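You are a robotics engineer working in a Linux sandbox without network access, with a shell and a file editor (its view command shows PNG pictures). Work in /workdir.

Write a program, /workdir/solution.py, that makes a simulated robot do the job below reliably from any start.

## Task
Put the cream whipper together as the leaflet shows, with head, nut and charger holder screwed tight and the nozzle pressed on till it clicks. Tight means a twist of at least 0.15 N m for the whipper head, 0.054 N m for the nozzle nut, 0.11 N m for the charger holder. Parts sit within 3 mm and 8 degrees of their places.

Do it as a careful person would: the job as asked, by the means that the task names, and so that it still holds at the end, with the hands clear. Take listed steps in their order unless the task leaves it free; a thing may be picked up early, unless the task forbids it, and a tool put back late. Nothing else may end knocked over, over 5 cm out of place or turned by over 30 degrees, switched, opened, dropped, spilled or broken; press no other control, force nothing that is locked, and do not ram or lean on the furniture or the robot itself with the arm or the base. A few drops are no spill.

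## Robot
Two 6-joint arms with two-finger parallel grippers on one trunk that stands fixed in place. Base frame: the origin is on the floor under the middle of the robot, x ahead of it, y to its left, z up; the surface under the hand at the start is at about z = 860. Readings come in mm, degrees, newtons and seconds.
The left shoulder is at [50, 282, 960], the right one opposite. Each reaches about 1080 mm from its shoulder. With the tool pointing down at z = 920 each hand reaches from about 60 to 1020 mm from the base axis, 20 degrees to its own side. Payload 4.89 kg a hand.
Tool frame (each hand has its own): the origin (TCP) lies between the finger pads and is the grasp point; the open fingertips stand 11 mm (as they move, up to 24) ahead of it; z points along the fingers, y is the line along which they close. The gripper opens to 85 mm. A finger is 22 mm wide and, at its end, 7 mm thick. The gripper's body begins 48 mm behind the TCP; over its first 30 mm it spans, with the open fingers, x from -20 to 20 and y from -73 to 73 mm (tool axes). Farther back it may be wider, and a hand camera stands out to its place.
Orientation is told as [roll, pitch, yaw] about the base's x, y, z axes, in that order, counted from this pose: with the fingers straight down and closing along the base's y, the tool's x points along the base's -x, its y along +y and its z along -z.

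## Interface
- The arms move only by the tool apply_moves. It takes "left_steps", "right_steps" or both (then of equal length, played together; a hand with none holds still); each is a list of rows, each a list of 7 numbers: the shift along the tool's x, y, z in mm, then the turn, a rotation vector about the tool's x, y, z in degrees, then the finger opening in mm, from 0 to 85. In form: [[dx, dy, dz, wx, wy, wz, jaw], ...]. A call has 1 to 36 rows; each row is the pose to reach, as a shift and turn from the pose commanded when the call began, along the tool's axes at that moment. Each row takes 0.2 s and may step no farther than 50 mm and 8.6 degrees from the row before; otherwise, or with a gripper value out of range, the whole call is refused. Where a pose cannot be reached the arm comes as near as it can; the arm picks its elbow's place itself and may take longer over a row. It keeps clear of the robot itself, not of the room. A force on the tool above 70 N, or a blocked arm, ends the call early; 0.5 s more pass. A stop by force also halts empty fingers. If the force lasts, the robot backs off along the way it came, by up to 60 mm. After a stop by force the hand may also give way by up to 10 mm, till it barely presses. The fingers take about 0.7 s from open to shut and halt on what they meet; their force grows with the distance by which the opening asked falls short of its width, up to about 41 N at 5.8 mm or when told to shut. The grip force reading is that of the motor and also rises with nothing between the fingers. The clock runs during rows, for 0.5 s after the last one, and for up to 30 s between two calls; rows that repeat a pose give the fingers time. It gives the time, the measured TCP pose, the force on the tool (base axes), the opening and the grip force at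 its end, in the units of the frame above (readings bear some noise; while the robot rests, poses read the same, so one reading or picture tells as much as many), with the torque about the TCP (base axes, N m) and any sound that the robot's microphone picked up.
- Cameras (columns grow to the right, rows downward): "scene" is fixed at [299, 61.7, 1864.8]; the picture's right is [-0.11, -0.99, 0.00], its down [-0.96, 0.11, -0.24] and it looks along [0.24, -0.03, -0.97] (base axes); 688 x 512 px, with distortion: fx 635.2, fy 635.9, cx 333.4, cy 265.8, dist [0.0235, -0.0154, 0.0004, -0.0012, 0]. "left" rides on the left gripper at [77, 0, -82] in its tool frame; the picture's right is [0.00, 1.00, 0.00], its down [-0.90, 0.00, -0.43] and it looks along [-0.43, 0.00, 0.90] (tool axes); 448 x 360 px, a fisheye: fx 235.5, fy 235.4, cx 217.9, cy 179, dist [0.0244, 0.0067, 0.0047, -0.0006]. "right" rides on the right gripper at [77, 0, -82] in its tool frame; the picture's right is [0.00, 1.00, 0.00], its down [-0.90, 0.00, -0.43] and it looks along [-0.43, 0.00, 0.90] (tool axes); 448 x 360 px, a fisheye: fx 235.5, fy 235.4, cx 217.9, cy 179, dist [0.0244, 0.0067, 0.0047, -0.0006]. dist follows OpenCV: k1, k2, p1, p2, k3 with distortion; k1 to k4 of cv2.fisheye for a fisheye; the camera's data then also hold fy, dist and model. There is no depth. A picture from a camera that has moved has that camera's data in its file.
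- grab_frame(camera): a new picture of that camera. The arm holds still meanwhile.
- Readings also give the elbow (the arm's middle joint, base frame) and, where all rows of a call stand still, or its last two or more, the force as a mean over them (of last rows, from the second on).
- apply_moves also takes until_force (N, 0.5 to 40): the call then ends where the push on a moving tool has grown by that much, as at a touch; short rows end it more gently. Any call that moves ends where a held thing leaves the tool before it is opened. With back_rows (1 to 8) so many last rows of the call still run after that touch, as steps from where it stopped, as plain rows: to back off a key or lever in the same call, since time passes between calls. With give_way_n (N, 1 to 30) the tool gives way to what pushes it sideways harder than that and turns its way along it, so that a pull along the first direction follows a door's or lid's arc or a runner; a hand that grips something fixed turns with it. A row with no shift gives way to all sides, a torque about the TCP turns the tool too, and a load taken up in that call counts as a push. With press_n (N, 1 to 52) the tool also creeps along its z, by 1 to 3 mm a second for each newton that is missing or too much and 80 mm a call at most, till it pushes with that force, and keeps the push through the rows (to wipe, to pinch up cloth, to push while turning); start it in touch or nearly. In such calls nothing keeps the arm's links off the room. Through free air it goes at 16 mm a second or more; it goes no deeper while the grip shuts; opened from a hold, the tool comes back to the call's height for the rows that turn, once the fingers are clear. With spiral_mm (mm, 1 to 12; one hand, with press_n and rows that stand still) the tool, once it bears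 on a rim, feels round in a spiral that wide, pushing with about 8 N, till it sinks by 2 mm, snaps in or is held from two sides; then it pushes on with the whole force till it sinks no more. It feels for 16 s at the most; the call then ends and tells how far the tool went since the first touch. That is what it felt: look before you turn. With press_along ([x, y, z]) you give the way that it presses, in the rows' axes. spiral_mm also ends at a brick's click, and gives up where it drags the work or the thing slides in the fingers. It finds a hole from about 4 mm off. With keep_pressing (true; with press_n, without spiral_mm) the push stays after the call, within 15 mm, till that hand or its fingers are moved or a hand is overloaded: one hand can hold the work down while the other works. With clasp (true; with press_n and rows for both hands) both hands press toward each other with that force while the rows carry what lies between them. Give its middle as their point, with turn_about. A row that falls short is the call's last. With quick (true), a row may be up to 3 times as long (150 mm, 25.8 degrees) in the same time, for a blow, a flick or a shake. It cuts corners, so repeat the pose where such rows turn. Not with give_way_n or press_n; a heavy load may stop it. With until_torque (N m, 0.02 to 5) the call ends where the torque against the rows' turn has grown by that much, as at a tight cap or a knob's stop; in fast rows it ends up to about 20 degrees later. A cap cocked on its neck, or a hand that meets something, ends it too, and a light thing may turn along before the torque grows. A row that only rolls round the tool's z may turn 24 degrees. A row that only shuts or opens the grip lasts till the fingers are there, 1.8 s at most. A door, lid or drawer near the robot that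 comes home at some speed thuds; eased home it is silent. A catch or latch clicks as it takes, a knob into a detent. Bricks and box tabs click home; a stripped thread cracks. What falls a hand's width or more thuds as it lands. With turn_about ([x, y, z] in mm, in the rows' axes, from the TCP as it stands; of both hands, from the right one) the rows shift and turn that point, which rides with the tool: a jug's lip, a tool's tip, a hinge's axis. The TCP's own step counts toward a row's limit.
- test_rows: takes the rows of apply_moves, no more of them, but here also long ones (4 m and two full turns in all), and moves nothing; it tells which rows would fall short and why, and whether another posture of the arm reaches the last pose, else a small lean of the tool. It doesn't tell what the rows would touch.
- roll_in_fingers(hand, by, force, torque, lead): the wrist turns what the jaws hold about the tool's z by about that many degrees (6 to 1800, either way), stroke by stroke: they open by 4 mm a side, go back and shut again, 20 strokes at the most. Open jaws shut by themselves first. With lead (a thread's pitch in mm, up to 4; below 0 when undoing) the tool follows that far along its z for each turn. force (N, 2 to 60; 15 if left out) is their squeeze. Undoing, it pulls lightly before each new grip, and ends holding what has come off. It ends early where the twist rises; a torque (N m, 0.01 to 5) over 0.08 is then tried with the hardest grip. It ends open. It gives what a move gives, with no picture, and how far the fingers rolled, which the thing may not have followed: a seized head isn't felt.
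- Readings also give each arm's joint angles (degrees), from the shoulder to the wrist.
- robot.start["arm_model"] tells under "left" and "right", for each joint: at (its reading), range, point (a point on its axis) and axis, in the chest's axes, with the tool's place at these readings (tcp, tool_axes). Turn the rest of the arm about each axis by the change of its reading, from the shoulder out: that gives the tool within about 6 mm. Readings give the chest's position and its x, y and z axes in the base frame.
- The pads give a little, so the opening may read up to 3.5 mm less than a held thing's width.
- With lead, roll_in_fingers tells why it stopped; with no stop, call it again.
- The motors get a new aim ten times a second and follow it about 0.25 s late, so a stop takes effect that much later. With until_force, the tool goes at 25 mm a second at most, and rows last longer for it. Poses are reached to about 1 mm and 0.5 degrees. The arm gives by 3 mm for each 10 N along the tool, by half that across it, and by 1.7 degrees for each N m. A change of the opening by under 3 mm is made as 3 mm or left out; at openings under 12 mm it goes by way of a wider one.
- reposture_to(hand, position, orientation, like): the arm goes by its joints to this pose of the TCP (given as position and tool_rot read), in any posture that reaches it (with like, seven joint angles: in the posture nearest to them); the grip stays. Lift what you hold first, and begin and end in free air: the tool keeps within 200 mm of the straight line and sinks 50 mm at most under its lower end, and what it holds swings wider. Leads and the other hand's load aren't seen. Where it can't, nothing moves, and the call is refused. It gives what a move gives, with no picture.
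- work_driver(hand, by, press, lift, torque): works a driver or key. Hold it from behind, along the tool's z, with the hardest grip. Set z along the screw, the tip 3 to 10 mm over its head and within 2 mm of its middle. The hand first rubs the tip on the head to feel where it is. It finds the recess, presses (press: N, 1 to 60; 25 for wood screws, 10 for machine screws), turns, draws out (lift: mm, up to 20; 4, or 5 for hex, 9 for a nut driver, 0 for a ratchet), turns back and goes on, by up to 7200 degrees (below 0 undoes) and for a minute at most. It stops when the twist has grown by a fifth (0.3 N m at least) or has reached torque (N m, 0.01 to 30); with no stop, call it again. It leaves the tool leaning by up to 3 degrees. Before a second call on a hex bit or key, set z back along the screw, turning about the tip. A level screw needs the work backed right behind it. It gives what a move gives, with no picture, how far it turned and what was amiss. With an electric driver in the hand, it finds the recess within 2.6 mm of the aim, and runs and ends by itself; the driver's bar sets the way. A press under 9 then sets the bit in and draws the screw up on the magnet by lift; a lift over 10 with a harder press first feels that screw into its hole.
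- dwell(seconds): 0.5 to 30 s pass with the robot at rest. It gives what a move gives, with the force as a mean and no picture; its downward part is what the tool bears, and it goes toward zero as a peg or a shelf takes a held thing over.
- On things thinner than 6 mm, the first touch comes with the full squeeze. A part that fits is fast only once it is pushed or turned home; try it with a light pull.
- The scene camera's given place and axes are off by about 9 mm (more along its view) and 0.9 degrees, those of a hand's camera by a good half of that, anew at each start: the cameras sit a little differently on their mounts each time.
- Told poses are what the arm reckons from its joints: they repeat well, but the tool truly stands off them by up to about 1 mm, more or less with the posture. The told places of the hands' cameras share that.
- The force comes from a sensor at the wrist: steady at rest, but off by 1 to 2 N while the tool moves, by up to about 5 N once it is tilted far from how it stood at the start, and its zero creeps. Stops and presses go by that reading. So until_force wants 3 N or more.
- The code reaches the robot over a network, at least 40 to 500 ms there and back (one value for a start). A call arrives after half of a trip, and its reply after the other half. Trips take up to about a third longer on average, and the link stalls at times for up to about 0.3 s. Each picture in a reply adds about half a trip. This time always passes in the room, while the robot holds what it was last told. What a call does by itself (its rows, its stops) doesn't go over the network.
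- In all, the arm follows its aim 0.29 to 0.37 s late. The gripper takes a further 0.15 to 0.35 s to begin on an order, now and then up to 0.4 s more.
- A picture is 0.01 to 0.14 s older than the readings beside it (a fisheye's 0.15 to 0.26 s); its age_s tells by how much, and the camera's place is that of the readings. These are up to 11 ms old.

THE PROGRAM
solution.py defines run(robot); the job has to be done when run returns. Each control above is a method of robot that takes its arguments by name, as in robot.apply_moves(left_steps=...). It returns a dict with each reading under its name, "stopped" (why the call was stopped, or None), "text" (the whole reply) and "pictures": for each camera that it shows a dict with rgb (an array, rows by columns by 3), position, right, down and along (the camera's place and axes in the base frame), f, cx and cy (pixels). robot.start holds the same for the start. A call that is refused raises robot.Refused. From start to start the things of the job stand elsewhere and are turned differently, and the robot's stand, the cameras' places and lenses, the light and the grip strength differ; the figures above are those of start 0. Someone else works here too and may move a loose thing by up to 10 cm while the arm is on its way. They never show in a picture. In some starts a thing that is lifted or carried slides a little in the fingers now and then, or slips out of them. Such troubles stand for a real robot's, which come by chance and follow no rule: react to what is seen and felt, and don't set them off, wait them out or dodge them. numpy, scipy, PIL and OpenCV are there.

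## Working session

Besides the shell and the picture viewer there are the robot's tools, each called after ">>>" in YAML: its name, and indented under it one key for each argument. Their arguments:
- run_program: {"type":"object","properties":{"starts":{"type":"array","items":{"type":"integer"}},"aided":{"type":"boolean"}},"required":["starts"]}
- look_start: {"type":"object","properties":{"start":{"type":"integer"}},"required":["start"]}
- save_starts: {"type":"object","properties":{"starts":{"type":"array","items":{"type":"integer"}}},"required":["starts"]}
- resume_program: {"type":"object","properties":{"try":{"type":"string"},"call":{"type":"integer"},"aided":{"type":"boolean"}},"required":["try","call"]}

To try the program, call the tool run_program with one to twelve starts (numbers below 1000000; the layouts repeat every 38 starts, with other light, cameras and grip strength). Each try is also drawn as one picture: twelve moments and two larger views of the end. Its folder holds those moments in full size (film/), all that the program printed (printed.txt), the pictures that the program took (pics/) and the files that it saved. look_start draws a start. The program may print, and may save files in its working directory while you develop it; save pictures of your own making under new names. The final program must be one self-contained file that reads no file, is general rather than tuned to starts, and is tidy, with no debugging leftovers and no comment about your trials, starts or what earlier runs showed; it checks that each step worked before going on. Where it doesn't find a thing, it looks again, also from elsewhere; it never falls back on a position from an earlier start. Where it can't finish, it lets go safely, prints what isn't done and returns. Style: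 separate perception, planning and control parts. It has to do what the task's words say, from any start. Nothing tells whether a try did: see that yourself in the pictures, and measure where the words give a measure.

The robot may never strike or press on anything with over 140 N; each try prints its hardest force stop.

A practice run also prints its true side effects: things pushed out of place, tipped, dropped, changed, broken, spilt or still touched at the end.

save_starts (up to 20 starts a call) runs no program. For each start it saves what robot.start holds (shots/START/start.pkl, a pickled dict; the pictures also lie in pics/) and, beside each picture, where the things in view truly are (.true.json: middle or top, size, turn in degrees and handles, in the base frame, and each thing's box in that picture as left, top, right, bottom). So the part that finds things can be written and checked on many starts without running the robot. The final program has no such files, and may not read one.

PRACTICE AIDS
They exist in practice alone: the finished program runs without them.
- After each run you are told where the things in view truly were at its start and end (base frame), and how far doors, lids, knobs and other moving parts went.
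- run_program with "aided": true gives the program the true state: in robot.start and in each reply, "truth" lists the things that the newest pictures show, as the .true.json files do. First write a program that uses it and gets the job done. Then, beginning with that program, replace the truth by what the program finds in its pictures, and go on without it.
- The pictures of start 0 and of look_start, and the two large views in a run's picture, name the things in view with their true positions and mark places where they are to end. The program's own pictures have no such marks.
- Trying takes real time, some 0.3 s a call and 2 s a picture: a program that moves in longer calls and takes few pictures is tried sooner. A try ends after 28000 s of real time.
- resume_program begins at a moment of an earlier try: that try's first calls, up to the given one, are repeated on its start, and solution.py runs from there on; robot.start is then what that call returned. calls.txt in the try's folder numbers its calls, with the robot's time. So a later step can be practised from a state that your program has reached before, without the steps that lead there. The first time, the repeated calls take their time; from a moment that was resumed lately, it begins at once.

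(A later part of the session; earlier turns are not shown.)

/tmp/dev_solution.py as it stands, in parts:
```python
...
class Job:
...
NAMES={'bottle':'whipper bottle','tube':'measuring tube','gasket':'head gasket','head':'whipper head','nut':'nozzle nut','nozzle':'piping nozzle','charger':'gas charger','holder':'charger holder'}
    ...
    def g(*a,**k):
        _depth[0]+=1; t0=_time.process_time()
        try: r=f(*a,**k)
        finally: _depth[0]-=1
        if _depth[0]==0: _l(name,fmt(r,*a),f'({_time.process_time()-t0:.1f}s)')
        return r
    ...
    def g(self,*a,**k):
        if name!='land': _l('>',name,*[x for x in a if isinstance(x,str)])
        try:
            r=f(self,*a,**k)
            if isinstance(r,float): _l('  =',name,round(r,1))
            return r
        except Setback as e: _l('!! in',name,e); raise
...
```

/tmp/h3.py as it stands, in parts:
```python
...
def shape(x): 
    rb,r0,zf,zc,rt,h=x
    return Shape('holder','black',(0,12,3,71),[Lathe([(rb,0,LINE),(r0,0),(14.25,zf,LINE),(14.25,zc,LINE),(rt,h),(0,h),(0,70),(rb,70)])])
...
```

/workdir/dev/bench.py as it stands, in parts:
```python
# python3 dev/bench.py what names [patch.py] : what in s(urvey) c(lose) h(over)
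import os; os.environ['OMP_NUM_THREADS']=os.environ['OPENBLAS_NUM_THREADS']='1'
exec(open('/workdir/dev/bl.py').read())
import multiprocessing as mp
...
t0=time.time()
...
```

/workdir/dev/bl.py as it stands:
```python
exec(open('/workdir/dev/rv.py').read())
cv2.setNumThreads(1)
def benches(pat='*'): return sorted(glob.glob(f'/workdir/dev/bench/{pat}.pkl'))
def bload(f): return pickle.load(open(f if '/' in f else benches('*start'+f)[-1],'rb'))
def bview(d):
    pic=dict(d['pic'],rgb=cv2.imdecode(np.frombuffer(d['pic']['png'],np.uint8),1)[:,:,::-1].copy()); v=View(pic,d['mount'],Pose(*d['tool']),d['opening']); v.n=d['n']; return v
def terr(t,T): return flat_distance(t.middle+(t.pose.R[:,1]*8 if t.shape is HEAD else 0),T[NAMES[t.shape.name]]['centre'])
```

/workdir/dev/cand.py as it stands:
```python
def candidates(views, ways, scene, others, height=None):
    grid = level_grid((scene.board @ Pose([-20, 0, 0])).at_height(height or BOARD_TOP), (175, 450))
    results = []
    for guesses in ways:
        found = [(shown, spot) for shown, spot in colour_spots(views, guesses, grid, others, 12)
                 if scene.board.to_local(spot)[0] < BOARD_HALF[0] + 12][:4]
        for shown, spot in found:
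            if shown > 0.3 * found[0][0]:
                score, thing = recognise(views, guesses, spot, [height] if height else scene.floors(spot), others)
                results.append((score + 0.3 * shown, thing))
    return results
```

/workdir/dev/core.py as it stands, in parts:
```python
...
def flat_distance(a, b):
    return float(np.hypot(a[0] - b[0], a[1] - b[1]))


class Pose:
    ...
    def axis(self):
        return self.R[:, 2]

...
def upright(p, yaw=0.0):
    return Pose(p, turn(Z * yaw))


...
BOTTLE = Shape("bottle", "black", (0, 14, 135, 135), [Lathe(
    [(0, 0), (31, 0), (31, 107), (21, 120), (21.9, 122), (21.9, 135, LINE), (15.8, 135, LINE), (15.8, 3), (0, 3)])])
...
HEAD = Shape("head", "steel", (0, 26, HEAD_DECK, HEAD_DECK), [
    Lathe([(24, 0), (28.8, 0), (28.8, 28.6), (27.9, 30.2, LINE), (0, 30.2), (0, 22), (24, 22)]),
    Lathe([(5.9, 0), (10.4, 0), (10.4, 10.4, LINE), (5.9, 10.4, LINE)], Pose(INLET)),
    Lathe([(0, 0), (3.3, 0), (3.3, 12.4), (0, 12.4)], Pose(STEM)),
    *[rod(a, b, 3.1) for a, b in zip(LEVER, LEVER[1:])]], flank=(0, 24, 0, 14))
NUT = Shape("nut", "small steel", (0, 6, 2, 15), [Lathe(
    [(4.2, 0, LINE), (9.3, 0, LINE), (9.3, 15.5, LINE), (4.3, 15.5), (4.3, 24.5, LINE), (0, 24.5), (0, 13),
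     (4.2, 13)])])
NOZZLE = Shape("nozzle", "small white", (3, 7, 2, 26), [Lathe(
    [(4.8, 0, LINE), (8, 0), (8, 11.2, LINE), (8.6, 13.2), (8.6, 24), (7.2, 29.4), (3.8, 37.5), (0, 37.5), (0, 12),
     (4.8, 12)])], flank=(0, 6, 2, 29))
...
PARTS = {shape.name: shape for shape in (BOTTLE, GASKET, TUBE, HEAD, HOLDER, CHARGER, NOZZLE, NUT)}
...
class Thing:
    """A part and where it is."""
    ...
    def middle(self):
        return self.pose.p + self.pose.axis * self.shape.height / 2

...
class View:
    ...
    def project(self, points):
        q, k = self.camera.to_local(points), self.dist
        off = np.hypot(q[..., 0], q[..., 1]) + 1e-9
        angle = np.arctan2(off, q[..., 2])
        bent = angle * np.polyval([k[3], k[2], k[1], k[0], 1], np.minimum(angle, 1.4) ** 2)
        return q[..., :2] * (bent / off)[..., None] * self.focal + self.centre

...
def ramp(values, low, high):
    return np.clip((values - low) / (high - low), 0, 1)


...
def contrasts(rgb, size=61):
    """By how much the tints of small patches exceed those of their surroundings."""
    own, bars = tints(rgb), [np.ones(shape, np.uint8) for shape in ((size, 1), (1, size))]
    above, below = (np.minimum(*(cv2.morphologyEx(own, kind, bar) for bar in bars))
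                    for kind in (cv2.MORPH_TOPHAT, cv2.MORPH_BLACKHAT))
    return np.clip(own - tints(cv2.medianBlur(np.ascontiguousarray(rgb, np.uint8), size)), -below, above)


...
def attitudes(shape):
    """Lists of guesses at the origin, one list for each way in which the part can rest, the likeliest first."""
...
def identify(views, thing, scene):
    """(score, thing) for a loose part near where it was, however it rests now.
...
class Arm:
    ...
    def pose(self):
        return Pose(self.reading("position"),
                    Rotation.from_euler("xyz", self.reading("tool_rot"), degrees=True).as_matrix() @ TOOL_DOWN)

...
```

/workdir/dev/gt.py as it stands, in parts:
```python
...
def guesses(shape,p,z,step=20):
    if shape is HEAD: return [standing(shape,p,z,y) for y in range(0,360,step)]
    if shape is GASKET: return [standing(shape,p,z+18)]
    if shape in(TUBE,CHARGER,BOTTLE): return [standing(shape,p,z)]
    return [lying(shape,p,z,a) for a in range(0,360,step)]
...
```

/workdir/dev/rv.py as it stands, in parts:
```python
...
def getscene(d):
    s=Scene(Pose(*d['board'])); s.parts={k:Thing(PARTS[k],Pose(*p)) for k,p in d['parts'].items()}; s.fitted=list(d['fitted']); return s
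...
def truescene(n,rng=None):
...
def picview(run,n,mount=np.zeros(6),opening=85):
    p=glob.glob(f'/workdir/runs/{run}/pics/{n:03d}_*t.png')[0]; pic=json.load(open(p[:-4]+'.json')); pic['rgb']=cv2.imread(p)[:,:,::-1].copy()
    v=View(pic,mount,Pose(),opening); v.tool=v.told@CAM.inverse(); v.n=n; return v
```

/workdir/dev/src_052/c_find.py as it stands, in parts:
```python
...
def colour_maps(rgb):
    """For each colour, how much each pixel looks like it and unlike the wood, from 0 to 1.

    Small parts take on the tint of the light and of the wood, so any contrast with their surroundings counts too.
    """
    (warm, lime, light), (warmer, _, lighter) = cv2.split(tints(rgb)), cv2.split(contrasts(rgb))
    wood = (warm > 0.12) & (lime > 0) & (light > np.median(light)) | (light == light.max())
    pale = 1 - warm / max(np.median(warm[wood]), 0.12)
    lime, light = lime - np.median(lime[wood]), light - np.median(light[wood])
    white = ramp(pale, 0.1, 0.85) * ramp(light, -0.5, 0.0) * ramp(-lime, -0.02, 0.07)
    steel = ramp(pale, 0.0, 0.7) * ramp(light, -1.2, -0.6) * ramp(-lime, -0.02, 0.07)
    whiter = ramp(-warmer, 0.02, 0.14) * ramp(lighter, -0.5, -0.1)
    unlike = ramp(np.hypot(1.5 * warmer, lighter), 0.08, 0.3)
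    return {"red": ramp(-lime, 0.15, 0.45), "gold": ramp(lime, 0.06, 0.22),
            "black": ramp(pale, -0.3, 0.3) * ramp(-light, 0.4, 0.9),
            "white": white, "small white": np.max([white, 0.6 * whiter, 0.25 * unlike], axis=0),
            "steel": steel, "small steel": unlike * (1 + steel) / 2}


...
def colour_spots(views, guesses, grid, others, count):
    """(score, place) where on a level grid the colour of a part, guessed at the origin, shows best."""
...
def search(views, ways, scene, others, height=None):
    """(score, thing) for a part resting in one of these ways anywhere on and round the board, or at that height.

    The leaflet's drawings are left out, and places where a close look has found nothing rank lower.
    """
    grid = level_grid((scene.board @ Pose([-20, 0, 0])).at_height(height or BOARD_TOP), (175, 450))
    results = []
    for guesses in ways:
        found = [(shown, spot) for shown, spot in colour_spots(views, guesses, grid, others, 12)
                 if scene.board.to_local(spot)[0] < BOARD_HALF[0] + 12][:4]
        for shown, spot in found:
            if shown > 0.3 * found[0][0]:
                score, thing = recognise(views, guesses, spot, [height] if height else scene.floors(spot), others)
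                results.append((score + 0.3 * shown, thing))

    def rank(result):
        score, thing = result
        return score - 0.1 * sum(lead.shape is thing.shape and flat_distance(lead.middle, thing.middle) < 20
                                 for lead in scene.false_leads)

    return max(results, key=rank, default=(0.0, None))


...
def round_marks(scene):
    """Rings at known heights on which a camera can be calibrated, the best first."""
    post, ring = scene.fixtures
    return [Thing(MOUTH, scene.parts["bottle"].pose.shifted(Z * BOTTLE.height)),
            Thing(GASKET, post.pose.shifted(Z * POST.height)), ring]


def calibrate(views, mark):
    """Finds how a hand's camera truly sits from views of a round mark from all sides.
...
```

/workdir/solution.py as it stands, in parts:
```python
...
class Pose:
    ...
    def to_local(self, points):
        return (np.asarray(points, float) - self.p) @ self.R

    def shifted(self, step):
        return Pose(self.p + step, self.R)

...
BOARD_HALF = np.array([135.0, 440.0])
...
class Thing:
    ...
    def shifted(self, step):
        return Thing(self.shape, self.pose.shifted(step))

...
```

```bash
cd /workdir; pkill -f bench.py; cat > /tmp/b2.py <<'E'
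import os; os.environ['OMP_NUM_THREADS']=os.environ['OPENBLAS_NUM_THREADS']='1'
exec(open('/workdir/dev/bl.py').read()); exec(open('/workdir/dev/cand.py').read())
import multiprocessing as mp
def newmap(v):
    (warmer, limer, lighter) = cv2.split(contrasts(v.rgb))
    unlike = ramp(np.hypot(1.5 * warmer, lighter), 0.08, 0.3)
    v.colours['small steel']=np.maximum(unlike, ramp(-limer, 0.025, 0.1))*(1+v.colours['steel'])/2
def scene_after(B,n):
    d=next((d for d in B['V'].values() if d['n']>n),B['V'][n]); s=getscene(d); T=B['V'][n]['truth']; s.fitted=list(B['V'][n]['fitted'])
    for k in list(s.parts):
        if k not in s.fitted and NAMES[k] in T and terr(s.parts[k],T)>15: del s.parts[k]
    return s,T
def work(f):
    B=bload(f); V=B['V']; tag=B['run'].split('start')[1]; out=tag.rjust(4); name='nut'
    for ns in B['surveys'][:1]:
        s,T=scene_after(B,ns[-1])
        if name in s.fitted or NAMES[name] not in T: continue
        vs=[bview(V[n]) for n in ns[:6]]
        order=list(PARTS); known=s.fixtures+[t for k,t in s.parts.items() if k in s.fitted or order.index(k)<order.index(name)]
        out+=' S'
        for k in (0,1):
            r=candidates(vs,attitudes(NUT),s,known)
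            out+=f" {max([x for x,t in r if terr(t,T)<9],default=0):.2f}/{max([x for x,t in r if terr(t,T)>=20],default=0):.2f}"
            if not k: [newmap(v) for v in vs]
    for ns,_ in [c for c in B['close'] if c[1]==name][:2]:
        d=V[ns[-1]]; s=getscene(d); T=d['truth']; th=s.parts[name]; g=T[NAMES[name]]
        if terr(th,T)>10 or flat_distance(V[ns[0]]['truth'][NAMES[name]]['centre'],g['centre'])>1.5: continue
        vs=[bview(V[n]) for n in ns]; out+=' | C'
        for k in (0,1):
            x,t=identify(vs,th,s); ok=abs(np.degrees(np.arccos(t.pose.axis[2].clip(-1,1)))-g['tilt'])<30
            out+=f" {x:.2f},e{terr(t,T):.1f}"+'!WRONG'*(not ok)
            if not k: [newmap(v) for v in vs]; t0=t
        out+=' FLIP'*bool(t0.pose.axis@t.pose.axis<0.9)
    return out
with mp.Pool(2) as p:
    for o in p.imap_unordered(work,benches()[::-1]): print(o,flush=True)
E
timeout 240 python3 /tmp/b2.py; pkill -f b2.py
```

```text
 193 S 0.63/0.23 0.63/0.23 | C 0.45,e0.5 0.45,e0.5 | C 0.59,e0.4 0.59,e0.4
 198 S 0.65/0.36 0.66/0.36 | C 0.49,e0.6 0.49,e0.6 | C 0.52,e0.8 0.52,e0.7
 191 S 0.62/0.34 0.62/0.34 | C 0.48,e0.5 0.48,e0.5 | C 0.45,e0.4 0.46,e0.4
 192 S 0.55/0.19 0.55/0.19 | C 0.51,e1.5 0.51,e1.5 | C 0.50,e1.0 0.50,e1.0
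 190 S 0.64/0.31 0.64/0.31 | C 0.53,e0.7 0.53,e0.7 | C 0.58,e0.5 0.58,e0.5
 171 S 0.72/0.28 0.72/0.28 | C 0.51,e0.1 0.52,e0.1 | C 0.57,e0.4 0.57,e0.4
 170 S 0.65/0.24 0.65/0.24 | C 0.57,e0.2 0.57,e0.2
 169 S 0.64/0.28 0.65/0.28 | C 0.50,e0.3 0.50,e0.3 | C 0.54,e0.4 0.54,e0.4
 167 S 0.61/0.19 0.61/0.19 | C 0.48,e0.7 0.48,e0.7 | C 0.55,e0.4 0.55,e0.4
 168 S 0.67/0.27 0.67/0.27 | C 0.58,e0.5 0.58,e0.5 | C 0.53,e0.8 0.53,e0.8
 166 S 0.66/0.31 0.66/0.30
 165 S 0.00/0.38 0.00/0.39 | C 0.42,e0.8 0.42,e0.8 | C 0.51,e0.3 0.51,e0.3
 153 S 0.59/0.31 0.61/0.31 | C 0.48,e1.0 0.48,e1.0 | C 0.48,e0.1 0.48,e0.1
 152 S 0.68/0.24 0.68/0.24 | C 0.54,e0.8 0.54,e0.8 | C 0.55,e0.3 0.55,e0.3
 132 S 0.69/0.12 0.69/0.12 | C 0.55,e0.7 0.55,e0.7 | C 0.58,e0.2 0.58,e0.2
 133 S 0.66/0.41 0.66/0.41 | C 0.47,e0.7 0.47,e0.7
 131 S 0.68/0.27 0.68/0.27 | C 0.54,e0.4 0.54,e0.4 | C 0.50,e1.1 0.50,e1.1
 130 S 0.70/0.27 0.70/0.27 | C 0.54,e0.5 0.54,e0.5 | C 0.55,e0.8 0.55,e0.8
 129 S 0.66/0.06 0.66/0.10 | C 0.49,e0.9 0.49,e0.9 | C 0.56,e0.8 0.56,e0.8
 127 S 0.51/0.30 0.52/0.30
 128 S 0.68/0.33 0.68/0.33 | C 0.60,e0.6 0.60,e0.6 | C 0.61,e0.4 0.61,e0.4
 125 S 0.60/0.27 0.60/0.27 | C 0.48,e0.5 0.48,e0.5 | C 0.52,e0.3 0.52,e0.3
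 126 S 0.50/0.25 0.50/0.25 | C 0.50,e0.7 0.50,e0.7 | C 0.51,e1.4 0.50,e1.4
 124 S 0.62/0.29 0.62/0.29 | C 0.55,e1.0 0.55,e1.0 | C 0.51,e0.9 0.51,e0.9
  88 S 0.57/0.19 0.57/0.19 | C 0.60,e0.3 0.60,e0.3 | C 0.49,e1.2 0.49,e1.2
  49 S 0.67/0.30 0.67/0.30 | C 0.49,e0.8 0.49,e0.8 | C 0.52,e0.8 0.52,e0.8
 123 S 0.46/0.28 0.46/0.28 | C 0.52,e1.2 0.52,e1.2 | C 0.56,e0.4 0.56,e0.4
 122 S 0.66/0.20 0.66/0.20 | C 0.54,e0.2 0.54,e0.2
 120 S 0.68/0.29 0.68/0.29 | C 0.55,e0.2 0.55,e0.2 | C 0.61,e0.3 0.61,e0.3
 121 S 0.64/0.30 0.64/0.30 | C 0.56,e1.3 0.56,e1.3 | C 0.48,e1.3 0.48,e1.3
 118 S 0.73/0.00 0.73/0.00 | C 0.54,e0.7 0.54,e0.7 | C 0.54,e0.3 0.54,e0.3
 119 S 0.55/0.29 0.55/0.29 | C 0.52,e0.6 0.52,e0.6 | C 0.53,e0.5 0.54,e0.5
 117 S 0.51/0.36 0.56/0.36 | C 0.51,e0.9 0.51,e0.9 | C 0.58,e0.8 0.58,e0.8
 116 S 0.54/0.37 0.53/0.33 | C 0.53,e1.4 0.54,e1.4 | C 0.52,e1.3 0.52,e1.3
 115 S 0.64/0.46 0.64/0.28 | C 0.50,e1.3 0.50,e1.3 | C 0.53,e1.3 0.53,e1.3
 114 S 0.68/0.32 0.68/0.32 | C 0.54,e0.9 0.54,e0.9 | C 0.48,e0.9 0.48,e0.9
  86 S 0.67/0.32 0.67/0.32 | C 0.52,e0.6 0.52,e0.6 | C 0.56,e1.0 0.56,e1.0
  83 S 0.65/0.25 0.65/0.25 | C 0.53,e0.6 0.53,e0.6 | C 0.56,e1.4 0.56,e1.4
  82 S 0.68/0.00 0.68/0.00 | C 0.60,e0.8 0.60,e0.8 | C 0.60,e0.9 0.60,e0.9
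  80 S 0.68/0.26 0.68/0.26
  77 S 0.58/0.30 0.59/0.30
  76 S 0.66/0.30 0.66/0.30
  54 S 0.58/0.26 0.58/0.26
  51 S 0.61/0.28 0.61/0.28 | C 0.54,e0.9 0.54,e0.9 | C 0.54,e0.5 0.54,e0.5
  78 S 0.51/0.29 0.50/0.29 | C 0.51,e0.8 0.51,e0.8 | C 0.51,e0.5 0.51,e0.5
  57 S 0.72/0.29 0.72/0.29 | C 0.53,e0.8 0.53,e0.8 | C 0.58,e0.5 0.58,e0.5
```

```bash
cd /workdir; python3 - <<'E'
p='src/c_find.py'; s=open(p).read()
def sub(a,b):
    global s
    assert s.count(a)==1,a
    s=s.replace(a,b)
sub("(warm, lime, light), (warmer, _, lighter) =","(warm, lime, light), (warmer, limer, lighter) =")
sub('''    unlike = ramp(np.hypot(1.5 * warmer, lighter), 0.08, 0.3)
''','''    unlike, pinker = ramp(np.hypot(1.5 * warmer, lighter), 0.08, 0.3), ramp(-limer, 0.025, 0.1)
''')
sub('"small steel": unlike * (1 + steel) / 2}','"small steel": np.maximum(unlike, pinker) * (1 + steel) / 2}')
sub('''        found = [(shown, spot) for shown, spot in colour_spots(views, guesses, grid, others, 12)
                 if scene.board.to_local(spot)[0] < BOARD_HALF[0] + 12][:4]
''','''        count = 4 + sum(lead.shape is guesses[0].shape for lead in scene.false_leads)
        found = [(shown, spot) for shown, spot in colour_spots(views, guesses, grid, others, 3 * count)
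                 if scene.board.to_local(spot)[0] < BOARD_HALF[0] + 12][:count]
''')
open(p,'w').write(s)
E
python3 dev/build.py; python3 dev/check.py; diff solution.py dev/solution_052.py
cat > /tmp/r3.py <<'E'
exec(open('/workdir/dev/rv.py').read())
run='052_start262'
s=truescene(34)
mount,mark,share=calibrate([picview(run,n) for n in (22,24,27)],round_marks(s)[0])
vs=[picview(run,n,mount) for n in (14,16,19,22,24,27)]
known=s.fixtures+[s.parts[k] for k in('bottle','tube','gasket','head')]
sc,t=search(vs,attitudes(NUT),s,known); print(round(sc,2),np.round(t.middle),t.standing)
s.false_leads.append(t.shifted(X*100))
sc,t=search(vs,attitudes(NUT),s,known); print(round(sc,2),np.round(t.middle),t.standing)
E
python3 /tmp/r3.py
for d in runs/052_* runs/050_*; do echo $d $(stat -c %y $d/pics/001_left.png $d/printed.txt | cut -c12-19) $(wc -l < $d/calls.txt); done; ls runs | sed 's/.*start//' | sort -n | uniq | tr '\n' ' '
```

```text
checked 2261 lines
664c664
<     (warm, lime, light), (warmer, limer, lighter) = cv2.split(tints(rgb)), cv2.split(contrasts(rgb))
---
>     (warm, lime, light), (warmer, _, lighter) = cv2.split(tints(rgb)), cv2.split(contrasts(rgb))
671c671
<     unlike, pinker = ramp(np.hypot(1.5 * warmer, lighter), 0.08, 0.3), ramp(-limer, 0.025, 0.1)
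---
>     unlike = ramp(np.hypot(1.5 * warmer, lighter), 0.08, 0.3)
675c675
<             "steel": steel, "small steel": np.maximum(unlike, pinker) * (1 + steel) / 2}
---
>             "steel": steel, "small steel": unlike * (1 + steel) / 2}
837,839c837,838
<         count = 4 + sum(lead.shape is guesses[0].shape for lead in scene.false_leads)
<         found = [(shown, spot) for shown, spot in colour_spots(views, guesses, grid, others, 3 * count)
<                  if scene.board.to_local(spot)[0] < BOARD_HALF[0] + 12][:count]
---
>         found = [(shown, spot) for shown, spot in colour_spots(views, guesses, grid, others, 12)
>                  if scene.board.to_local(spot)[0] < BOARD_HALF[0] + 12][:4]
0.63 [507. -30. 881.] False
0.63 [507. -30. 881.] False
runs/052_start229 00:00:00 01:11:40 639
runs/052_start231 00:00:00 00:59:43 526
runs/052_start233 00:00:00 01:23:24 762
runs/052_start235 00:00:00 01:03:49 548
runs/052_start237 00:00:00 01:02:33 487
runs/052_start239 00:00:00 00:59:16 489
runs/052_start246 00:00:00 01:02:53 492
runs/052_start248 00:00:00 01:19:43 721
runs/052_start249 00:00:00 01:03:45 536
runs/052_start251 00:00:00 01:13:02 620
runs/052_start253 00:00:00 01:08:09 577
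runs/052_start262 00:00:00 00:42:24 472
runs/050_start102 00:00:00 21:55:54 589
runs/050_start103 00:00:00 21:53:41 517
runs/050_start104 00:00:00 21:53:46 517
runs/050_start105 00:00:00 21:54:53 562
runs/050_start106 00:00:00 21:53:00 499
runs/050_start107 00:00:00 22:00:24 563
runs/050_start108 00:00:00 22:02:30 588
runs/050_start109 00:00:00 21:55:56 547
runs/050_start110 00:00:00 21:49:41 506
runs/050_start111 00:00:00 21:52:50 552
runs/050_start112 00:00:00 21:56:22 540
runs/050_start113 00:00:00 21:57:16 563
0 1 20 21 22 23 24 25 26 27 28 29 30 31 32 33 34 35 36 37 38 39 40 41 42 43 44 45 46 47 48 49 50 51 52 53 54 55 56 57 58 59 60 62 64 72 75 76 77 78 80 82 83 86 88 89 90 91 92 93 102 103 104 105 106 107 108 109 110 111 112 113 114 115 116 117 118 119 120 121 122 123 124 125 126 127 128 129 130 131 132 133 152 153 154 155 156 157 158 159 160 161 162 163 164 165 166 167 168 169 170 171 190 191 192 193 194 195 196 197 198 199 200 201 202 203 204 229 231 233 235 237 239 246 248 249 251 253 262 
```

```bash
cd /workdir; cat > /tmp/r3.py <<'E'
exec(open('/workdir/dev/rv.py').read()); exec(open('/workdir/dev/cand.py').read())
run='052_start262'
s=truescene(34)
mount,mark,share=calibrate([picview(run,n) for n in (22,24,27)],round_marks(s)[0])
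cal=[picview(run,n) for n in (31,34,37)]
m=min(round_marks(s),key=lambda m:flat_distance(m.middle,cal[0].tool.p)); ml,_,sh=calibrate(cal,m); print(m.shape.name,sh)
vs=[picview(run,n,mount) for n in (14,16,19,22,24,27)]+[picview(run,n,ml) for n in (6,8,10,31,34,37)]
known=s.fixtures+[s.parts[k] for k in('bottle','tube','gasket','head')]
for sh in (NUT,NOZZLE):
    print(sh.name,[(round(sc,2),np.round(t.middle[:2]).tolist(),bool(t.standing)) for sc,t in sorted(candidates(vs,attitudes(sh),s,known),key=lambda r:-r[0])])
E
python3 /tmp/r3.py
```

```text
gasket 0.9309760282578082
nut [(np.float32(0.65), [504.0, -25.0], False), (np.float32(0.58), [507.0, -24.0], True), (np.float32(0.32), [593.0, -441.0], True), (np.float32(0.32), [596.0, -305.0], False), (np.float32(0.27), [589.0, -305.0], True), (np.float32(0.25), [503.0, -594.0], False), (np.float32(0.25), [595.0, -439.0], False), (np.float32(0.19), [501.0, -597.0], True)]
nozzle [(np.float32(0.84), [511.0, -34.0], False), (np.float32(0.56), [512.0, -35.0], True), (np.float32(0.38), [406.0, -395.0], True), (np.float32(0.31), [503.0, -593.0], False), (np.float32(0.31), [407.0, -396.0], False), (np.float32(0.2), [499.0, -590.0], True)]
```

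```bash
cd /workdir; grep -c pinker dev/core.py; cat > /tmp/r4.py <<'E'
exec(open('/workdir/dev/rv.py').read())
run='052_start262'
ims=[]
for n in (10,19,34,164,166,173,176,201,204,206,226,229):
    v=picview(run,n); print(n,np.round(v.tool.p)); im=v.rgb[:,:,::-1].copy()
    for P,c in (([404,-394,881],(0,0,255)),([511,-34,880],(255,0,0))):
        cv2.circle(im,tuple(v.project(np.array(P,float)).astype(int).tolist()),18,c,1)
    cv2.putText(im,str(n),(5,20),0,.7,(0,255,0),2); ims.append(im)
cv2.imwrite('/tmp/a.png',np.vstack([np.hstack(ims[i:i+4]) for i in (0,4,8)]))
E
python3 /tmp/r4.py
```

```text
2
10 [ 554. -128. 1071.]
19 [ 528. -255. 1071.]
34 [562.  29. 976.]
164 [ 601. -273. 1074.]
166 [ 602. -271. 1074.]
173 [ 603. -270. 1074.]
176 [ 602. -272. 1074.]
201 [ 595. -303.  926.]
204 [ 597. -305.  925.]
206 [ 596. -306.  925.]
226 [ 615. -199. 1074.]
229 [ 615. -197. 1074.]
```

View /tmp/a.png

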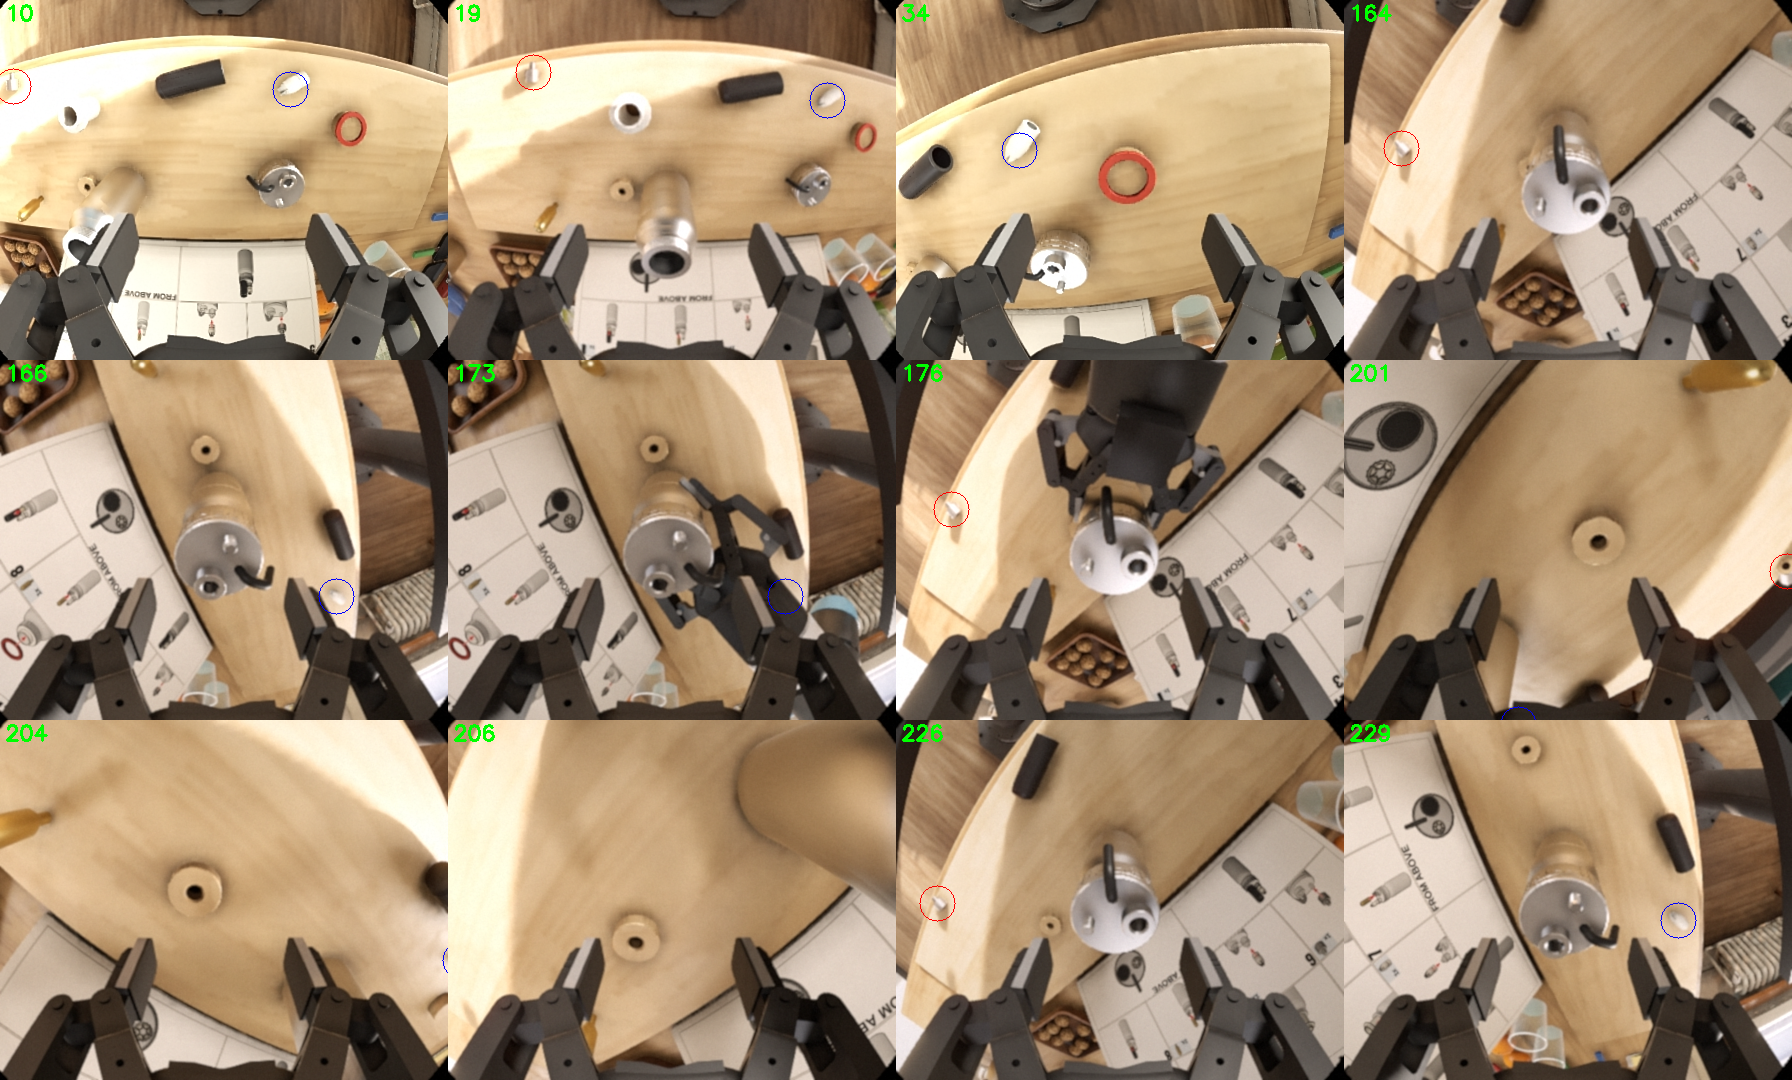

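```bash
cd /workdir; cat > /tmp/r3.py <<'E'
exec(open('/workdir/dev/rv.py').read()); exec(open('/workdir/dev/cand.py').read())
run='052_start262'
s=truescene(34); print(list(PARTS))
mount,mark,share=calibrate([picview(run,n) for n in (22,24,27)],round_marks(s)[0])
cal=[picview(run,n) for n in (31,34,37)]
m=min(round_marks(s),key=lambda m:flat_distance(m.middle,cal[0].tool.p)); ml,_,sh=calibrate(cal,m)
for R,L,first in (((14,16,19,22,24,27),(6,8,10,31,34,37),1),((220,222,224),(211,213,215),0),((248,250,252),(239,241,244),0),((276,278,280),(269,271,273),0)):
    vs=[picview(run,n,mount) for n in R]+[picview(run,n,ml) for n in L]
    b=s.parts['bottle'] if first else Thing(BOTTLE,upright([615,-198,872]))
    known=s.fixtures+[b]+([] if first else [Thing(HEAD,upright([615,-198,997]))])
    for name,sh in PARTS.items():
        if name=='bottle' or not first and name in('tube','gasket','head'): continue
        r=sorted(candidates(vs,attitudes(sh),s,known),key=lambda r:-r[0]); known.append(r[0][1])
        if name in('nut','nozzle'): print(name,[(round(float(sc),2),np.round(t.middle[:2]).tolist(),bool(t.standing)) for sc,t in r[:4]])
E
python3 /tmp/r3.py
```

```text
['bottle', 'gasket', 'tube', 'head', 'holder', 'charger', 'nozzle', 'nut']
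nozzle [(0.84, [511.0, -34.0], False), (0.56, [512.0, -35.0], True), (0.38, [406.0, -395.0], True), (0.31, [503.0, -593.0], False)]
nut [(0.37, [402.0, -395.0], False), (0.32, [596.0, -305.0], False), (0.3, [405.0, -396.0], True), (0.27, [589.0, -305.0], True)]
nozzle [(0.74, [514.0, -33.0], False), (0.54, [514.0, -35.0], True), (0.32, [407.0, -391.0], True), (0.32, [504.0, -594.0], False)]
nut [(0.33, [444.0, -561.0], False), (0.32, [403.0, -392.0], False), (0.31, [440.0, -554.0], True), (0.23, [503.0, -592.0], False)]
nozzle [(0.71, [514.0, -33.0], False), (0.52, [514.0, -35.0], True), (0.39, [407.0, -391.0], True), (0.32, [406.0, -392.0], False)]
nut [(0.41, [403.0, -390.0], False), (0.37, [406.0, -394.0], True), (0.31, [447.0, -563.0], False), (0.27, [501.0, -603.0], False)]
nozzle [(0.75, [514.0, -33.0], False), (0.56, [509.0, -23.0], True), (0.32, [390.0, -432.0], True), (0.28, [503.0, -592.0], False)]
nut [(0.36, [405.0, -402.0], False), (0.33, [441.0, -555.0], True), (0.32, [443.0, -556.0], False), (0.29, [407.0, -394.0], True)]
```

```bash
cd /workdir; cp solution.py dev/solution_053.py; cp -r src dev/src_053
```

```text
(no output)
```

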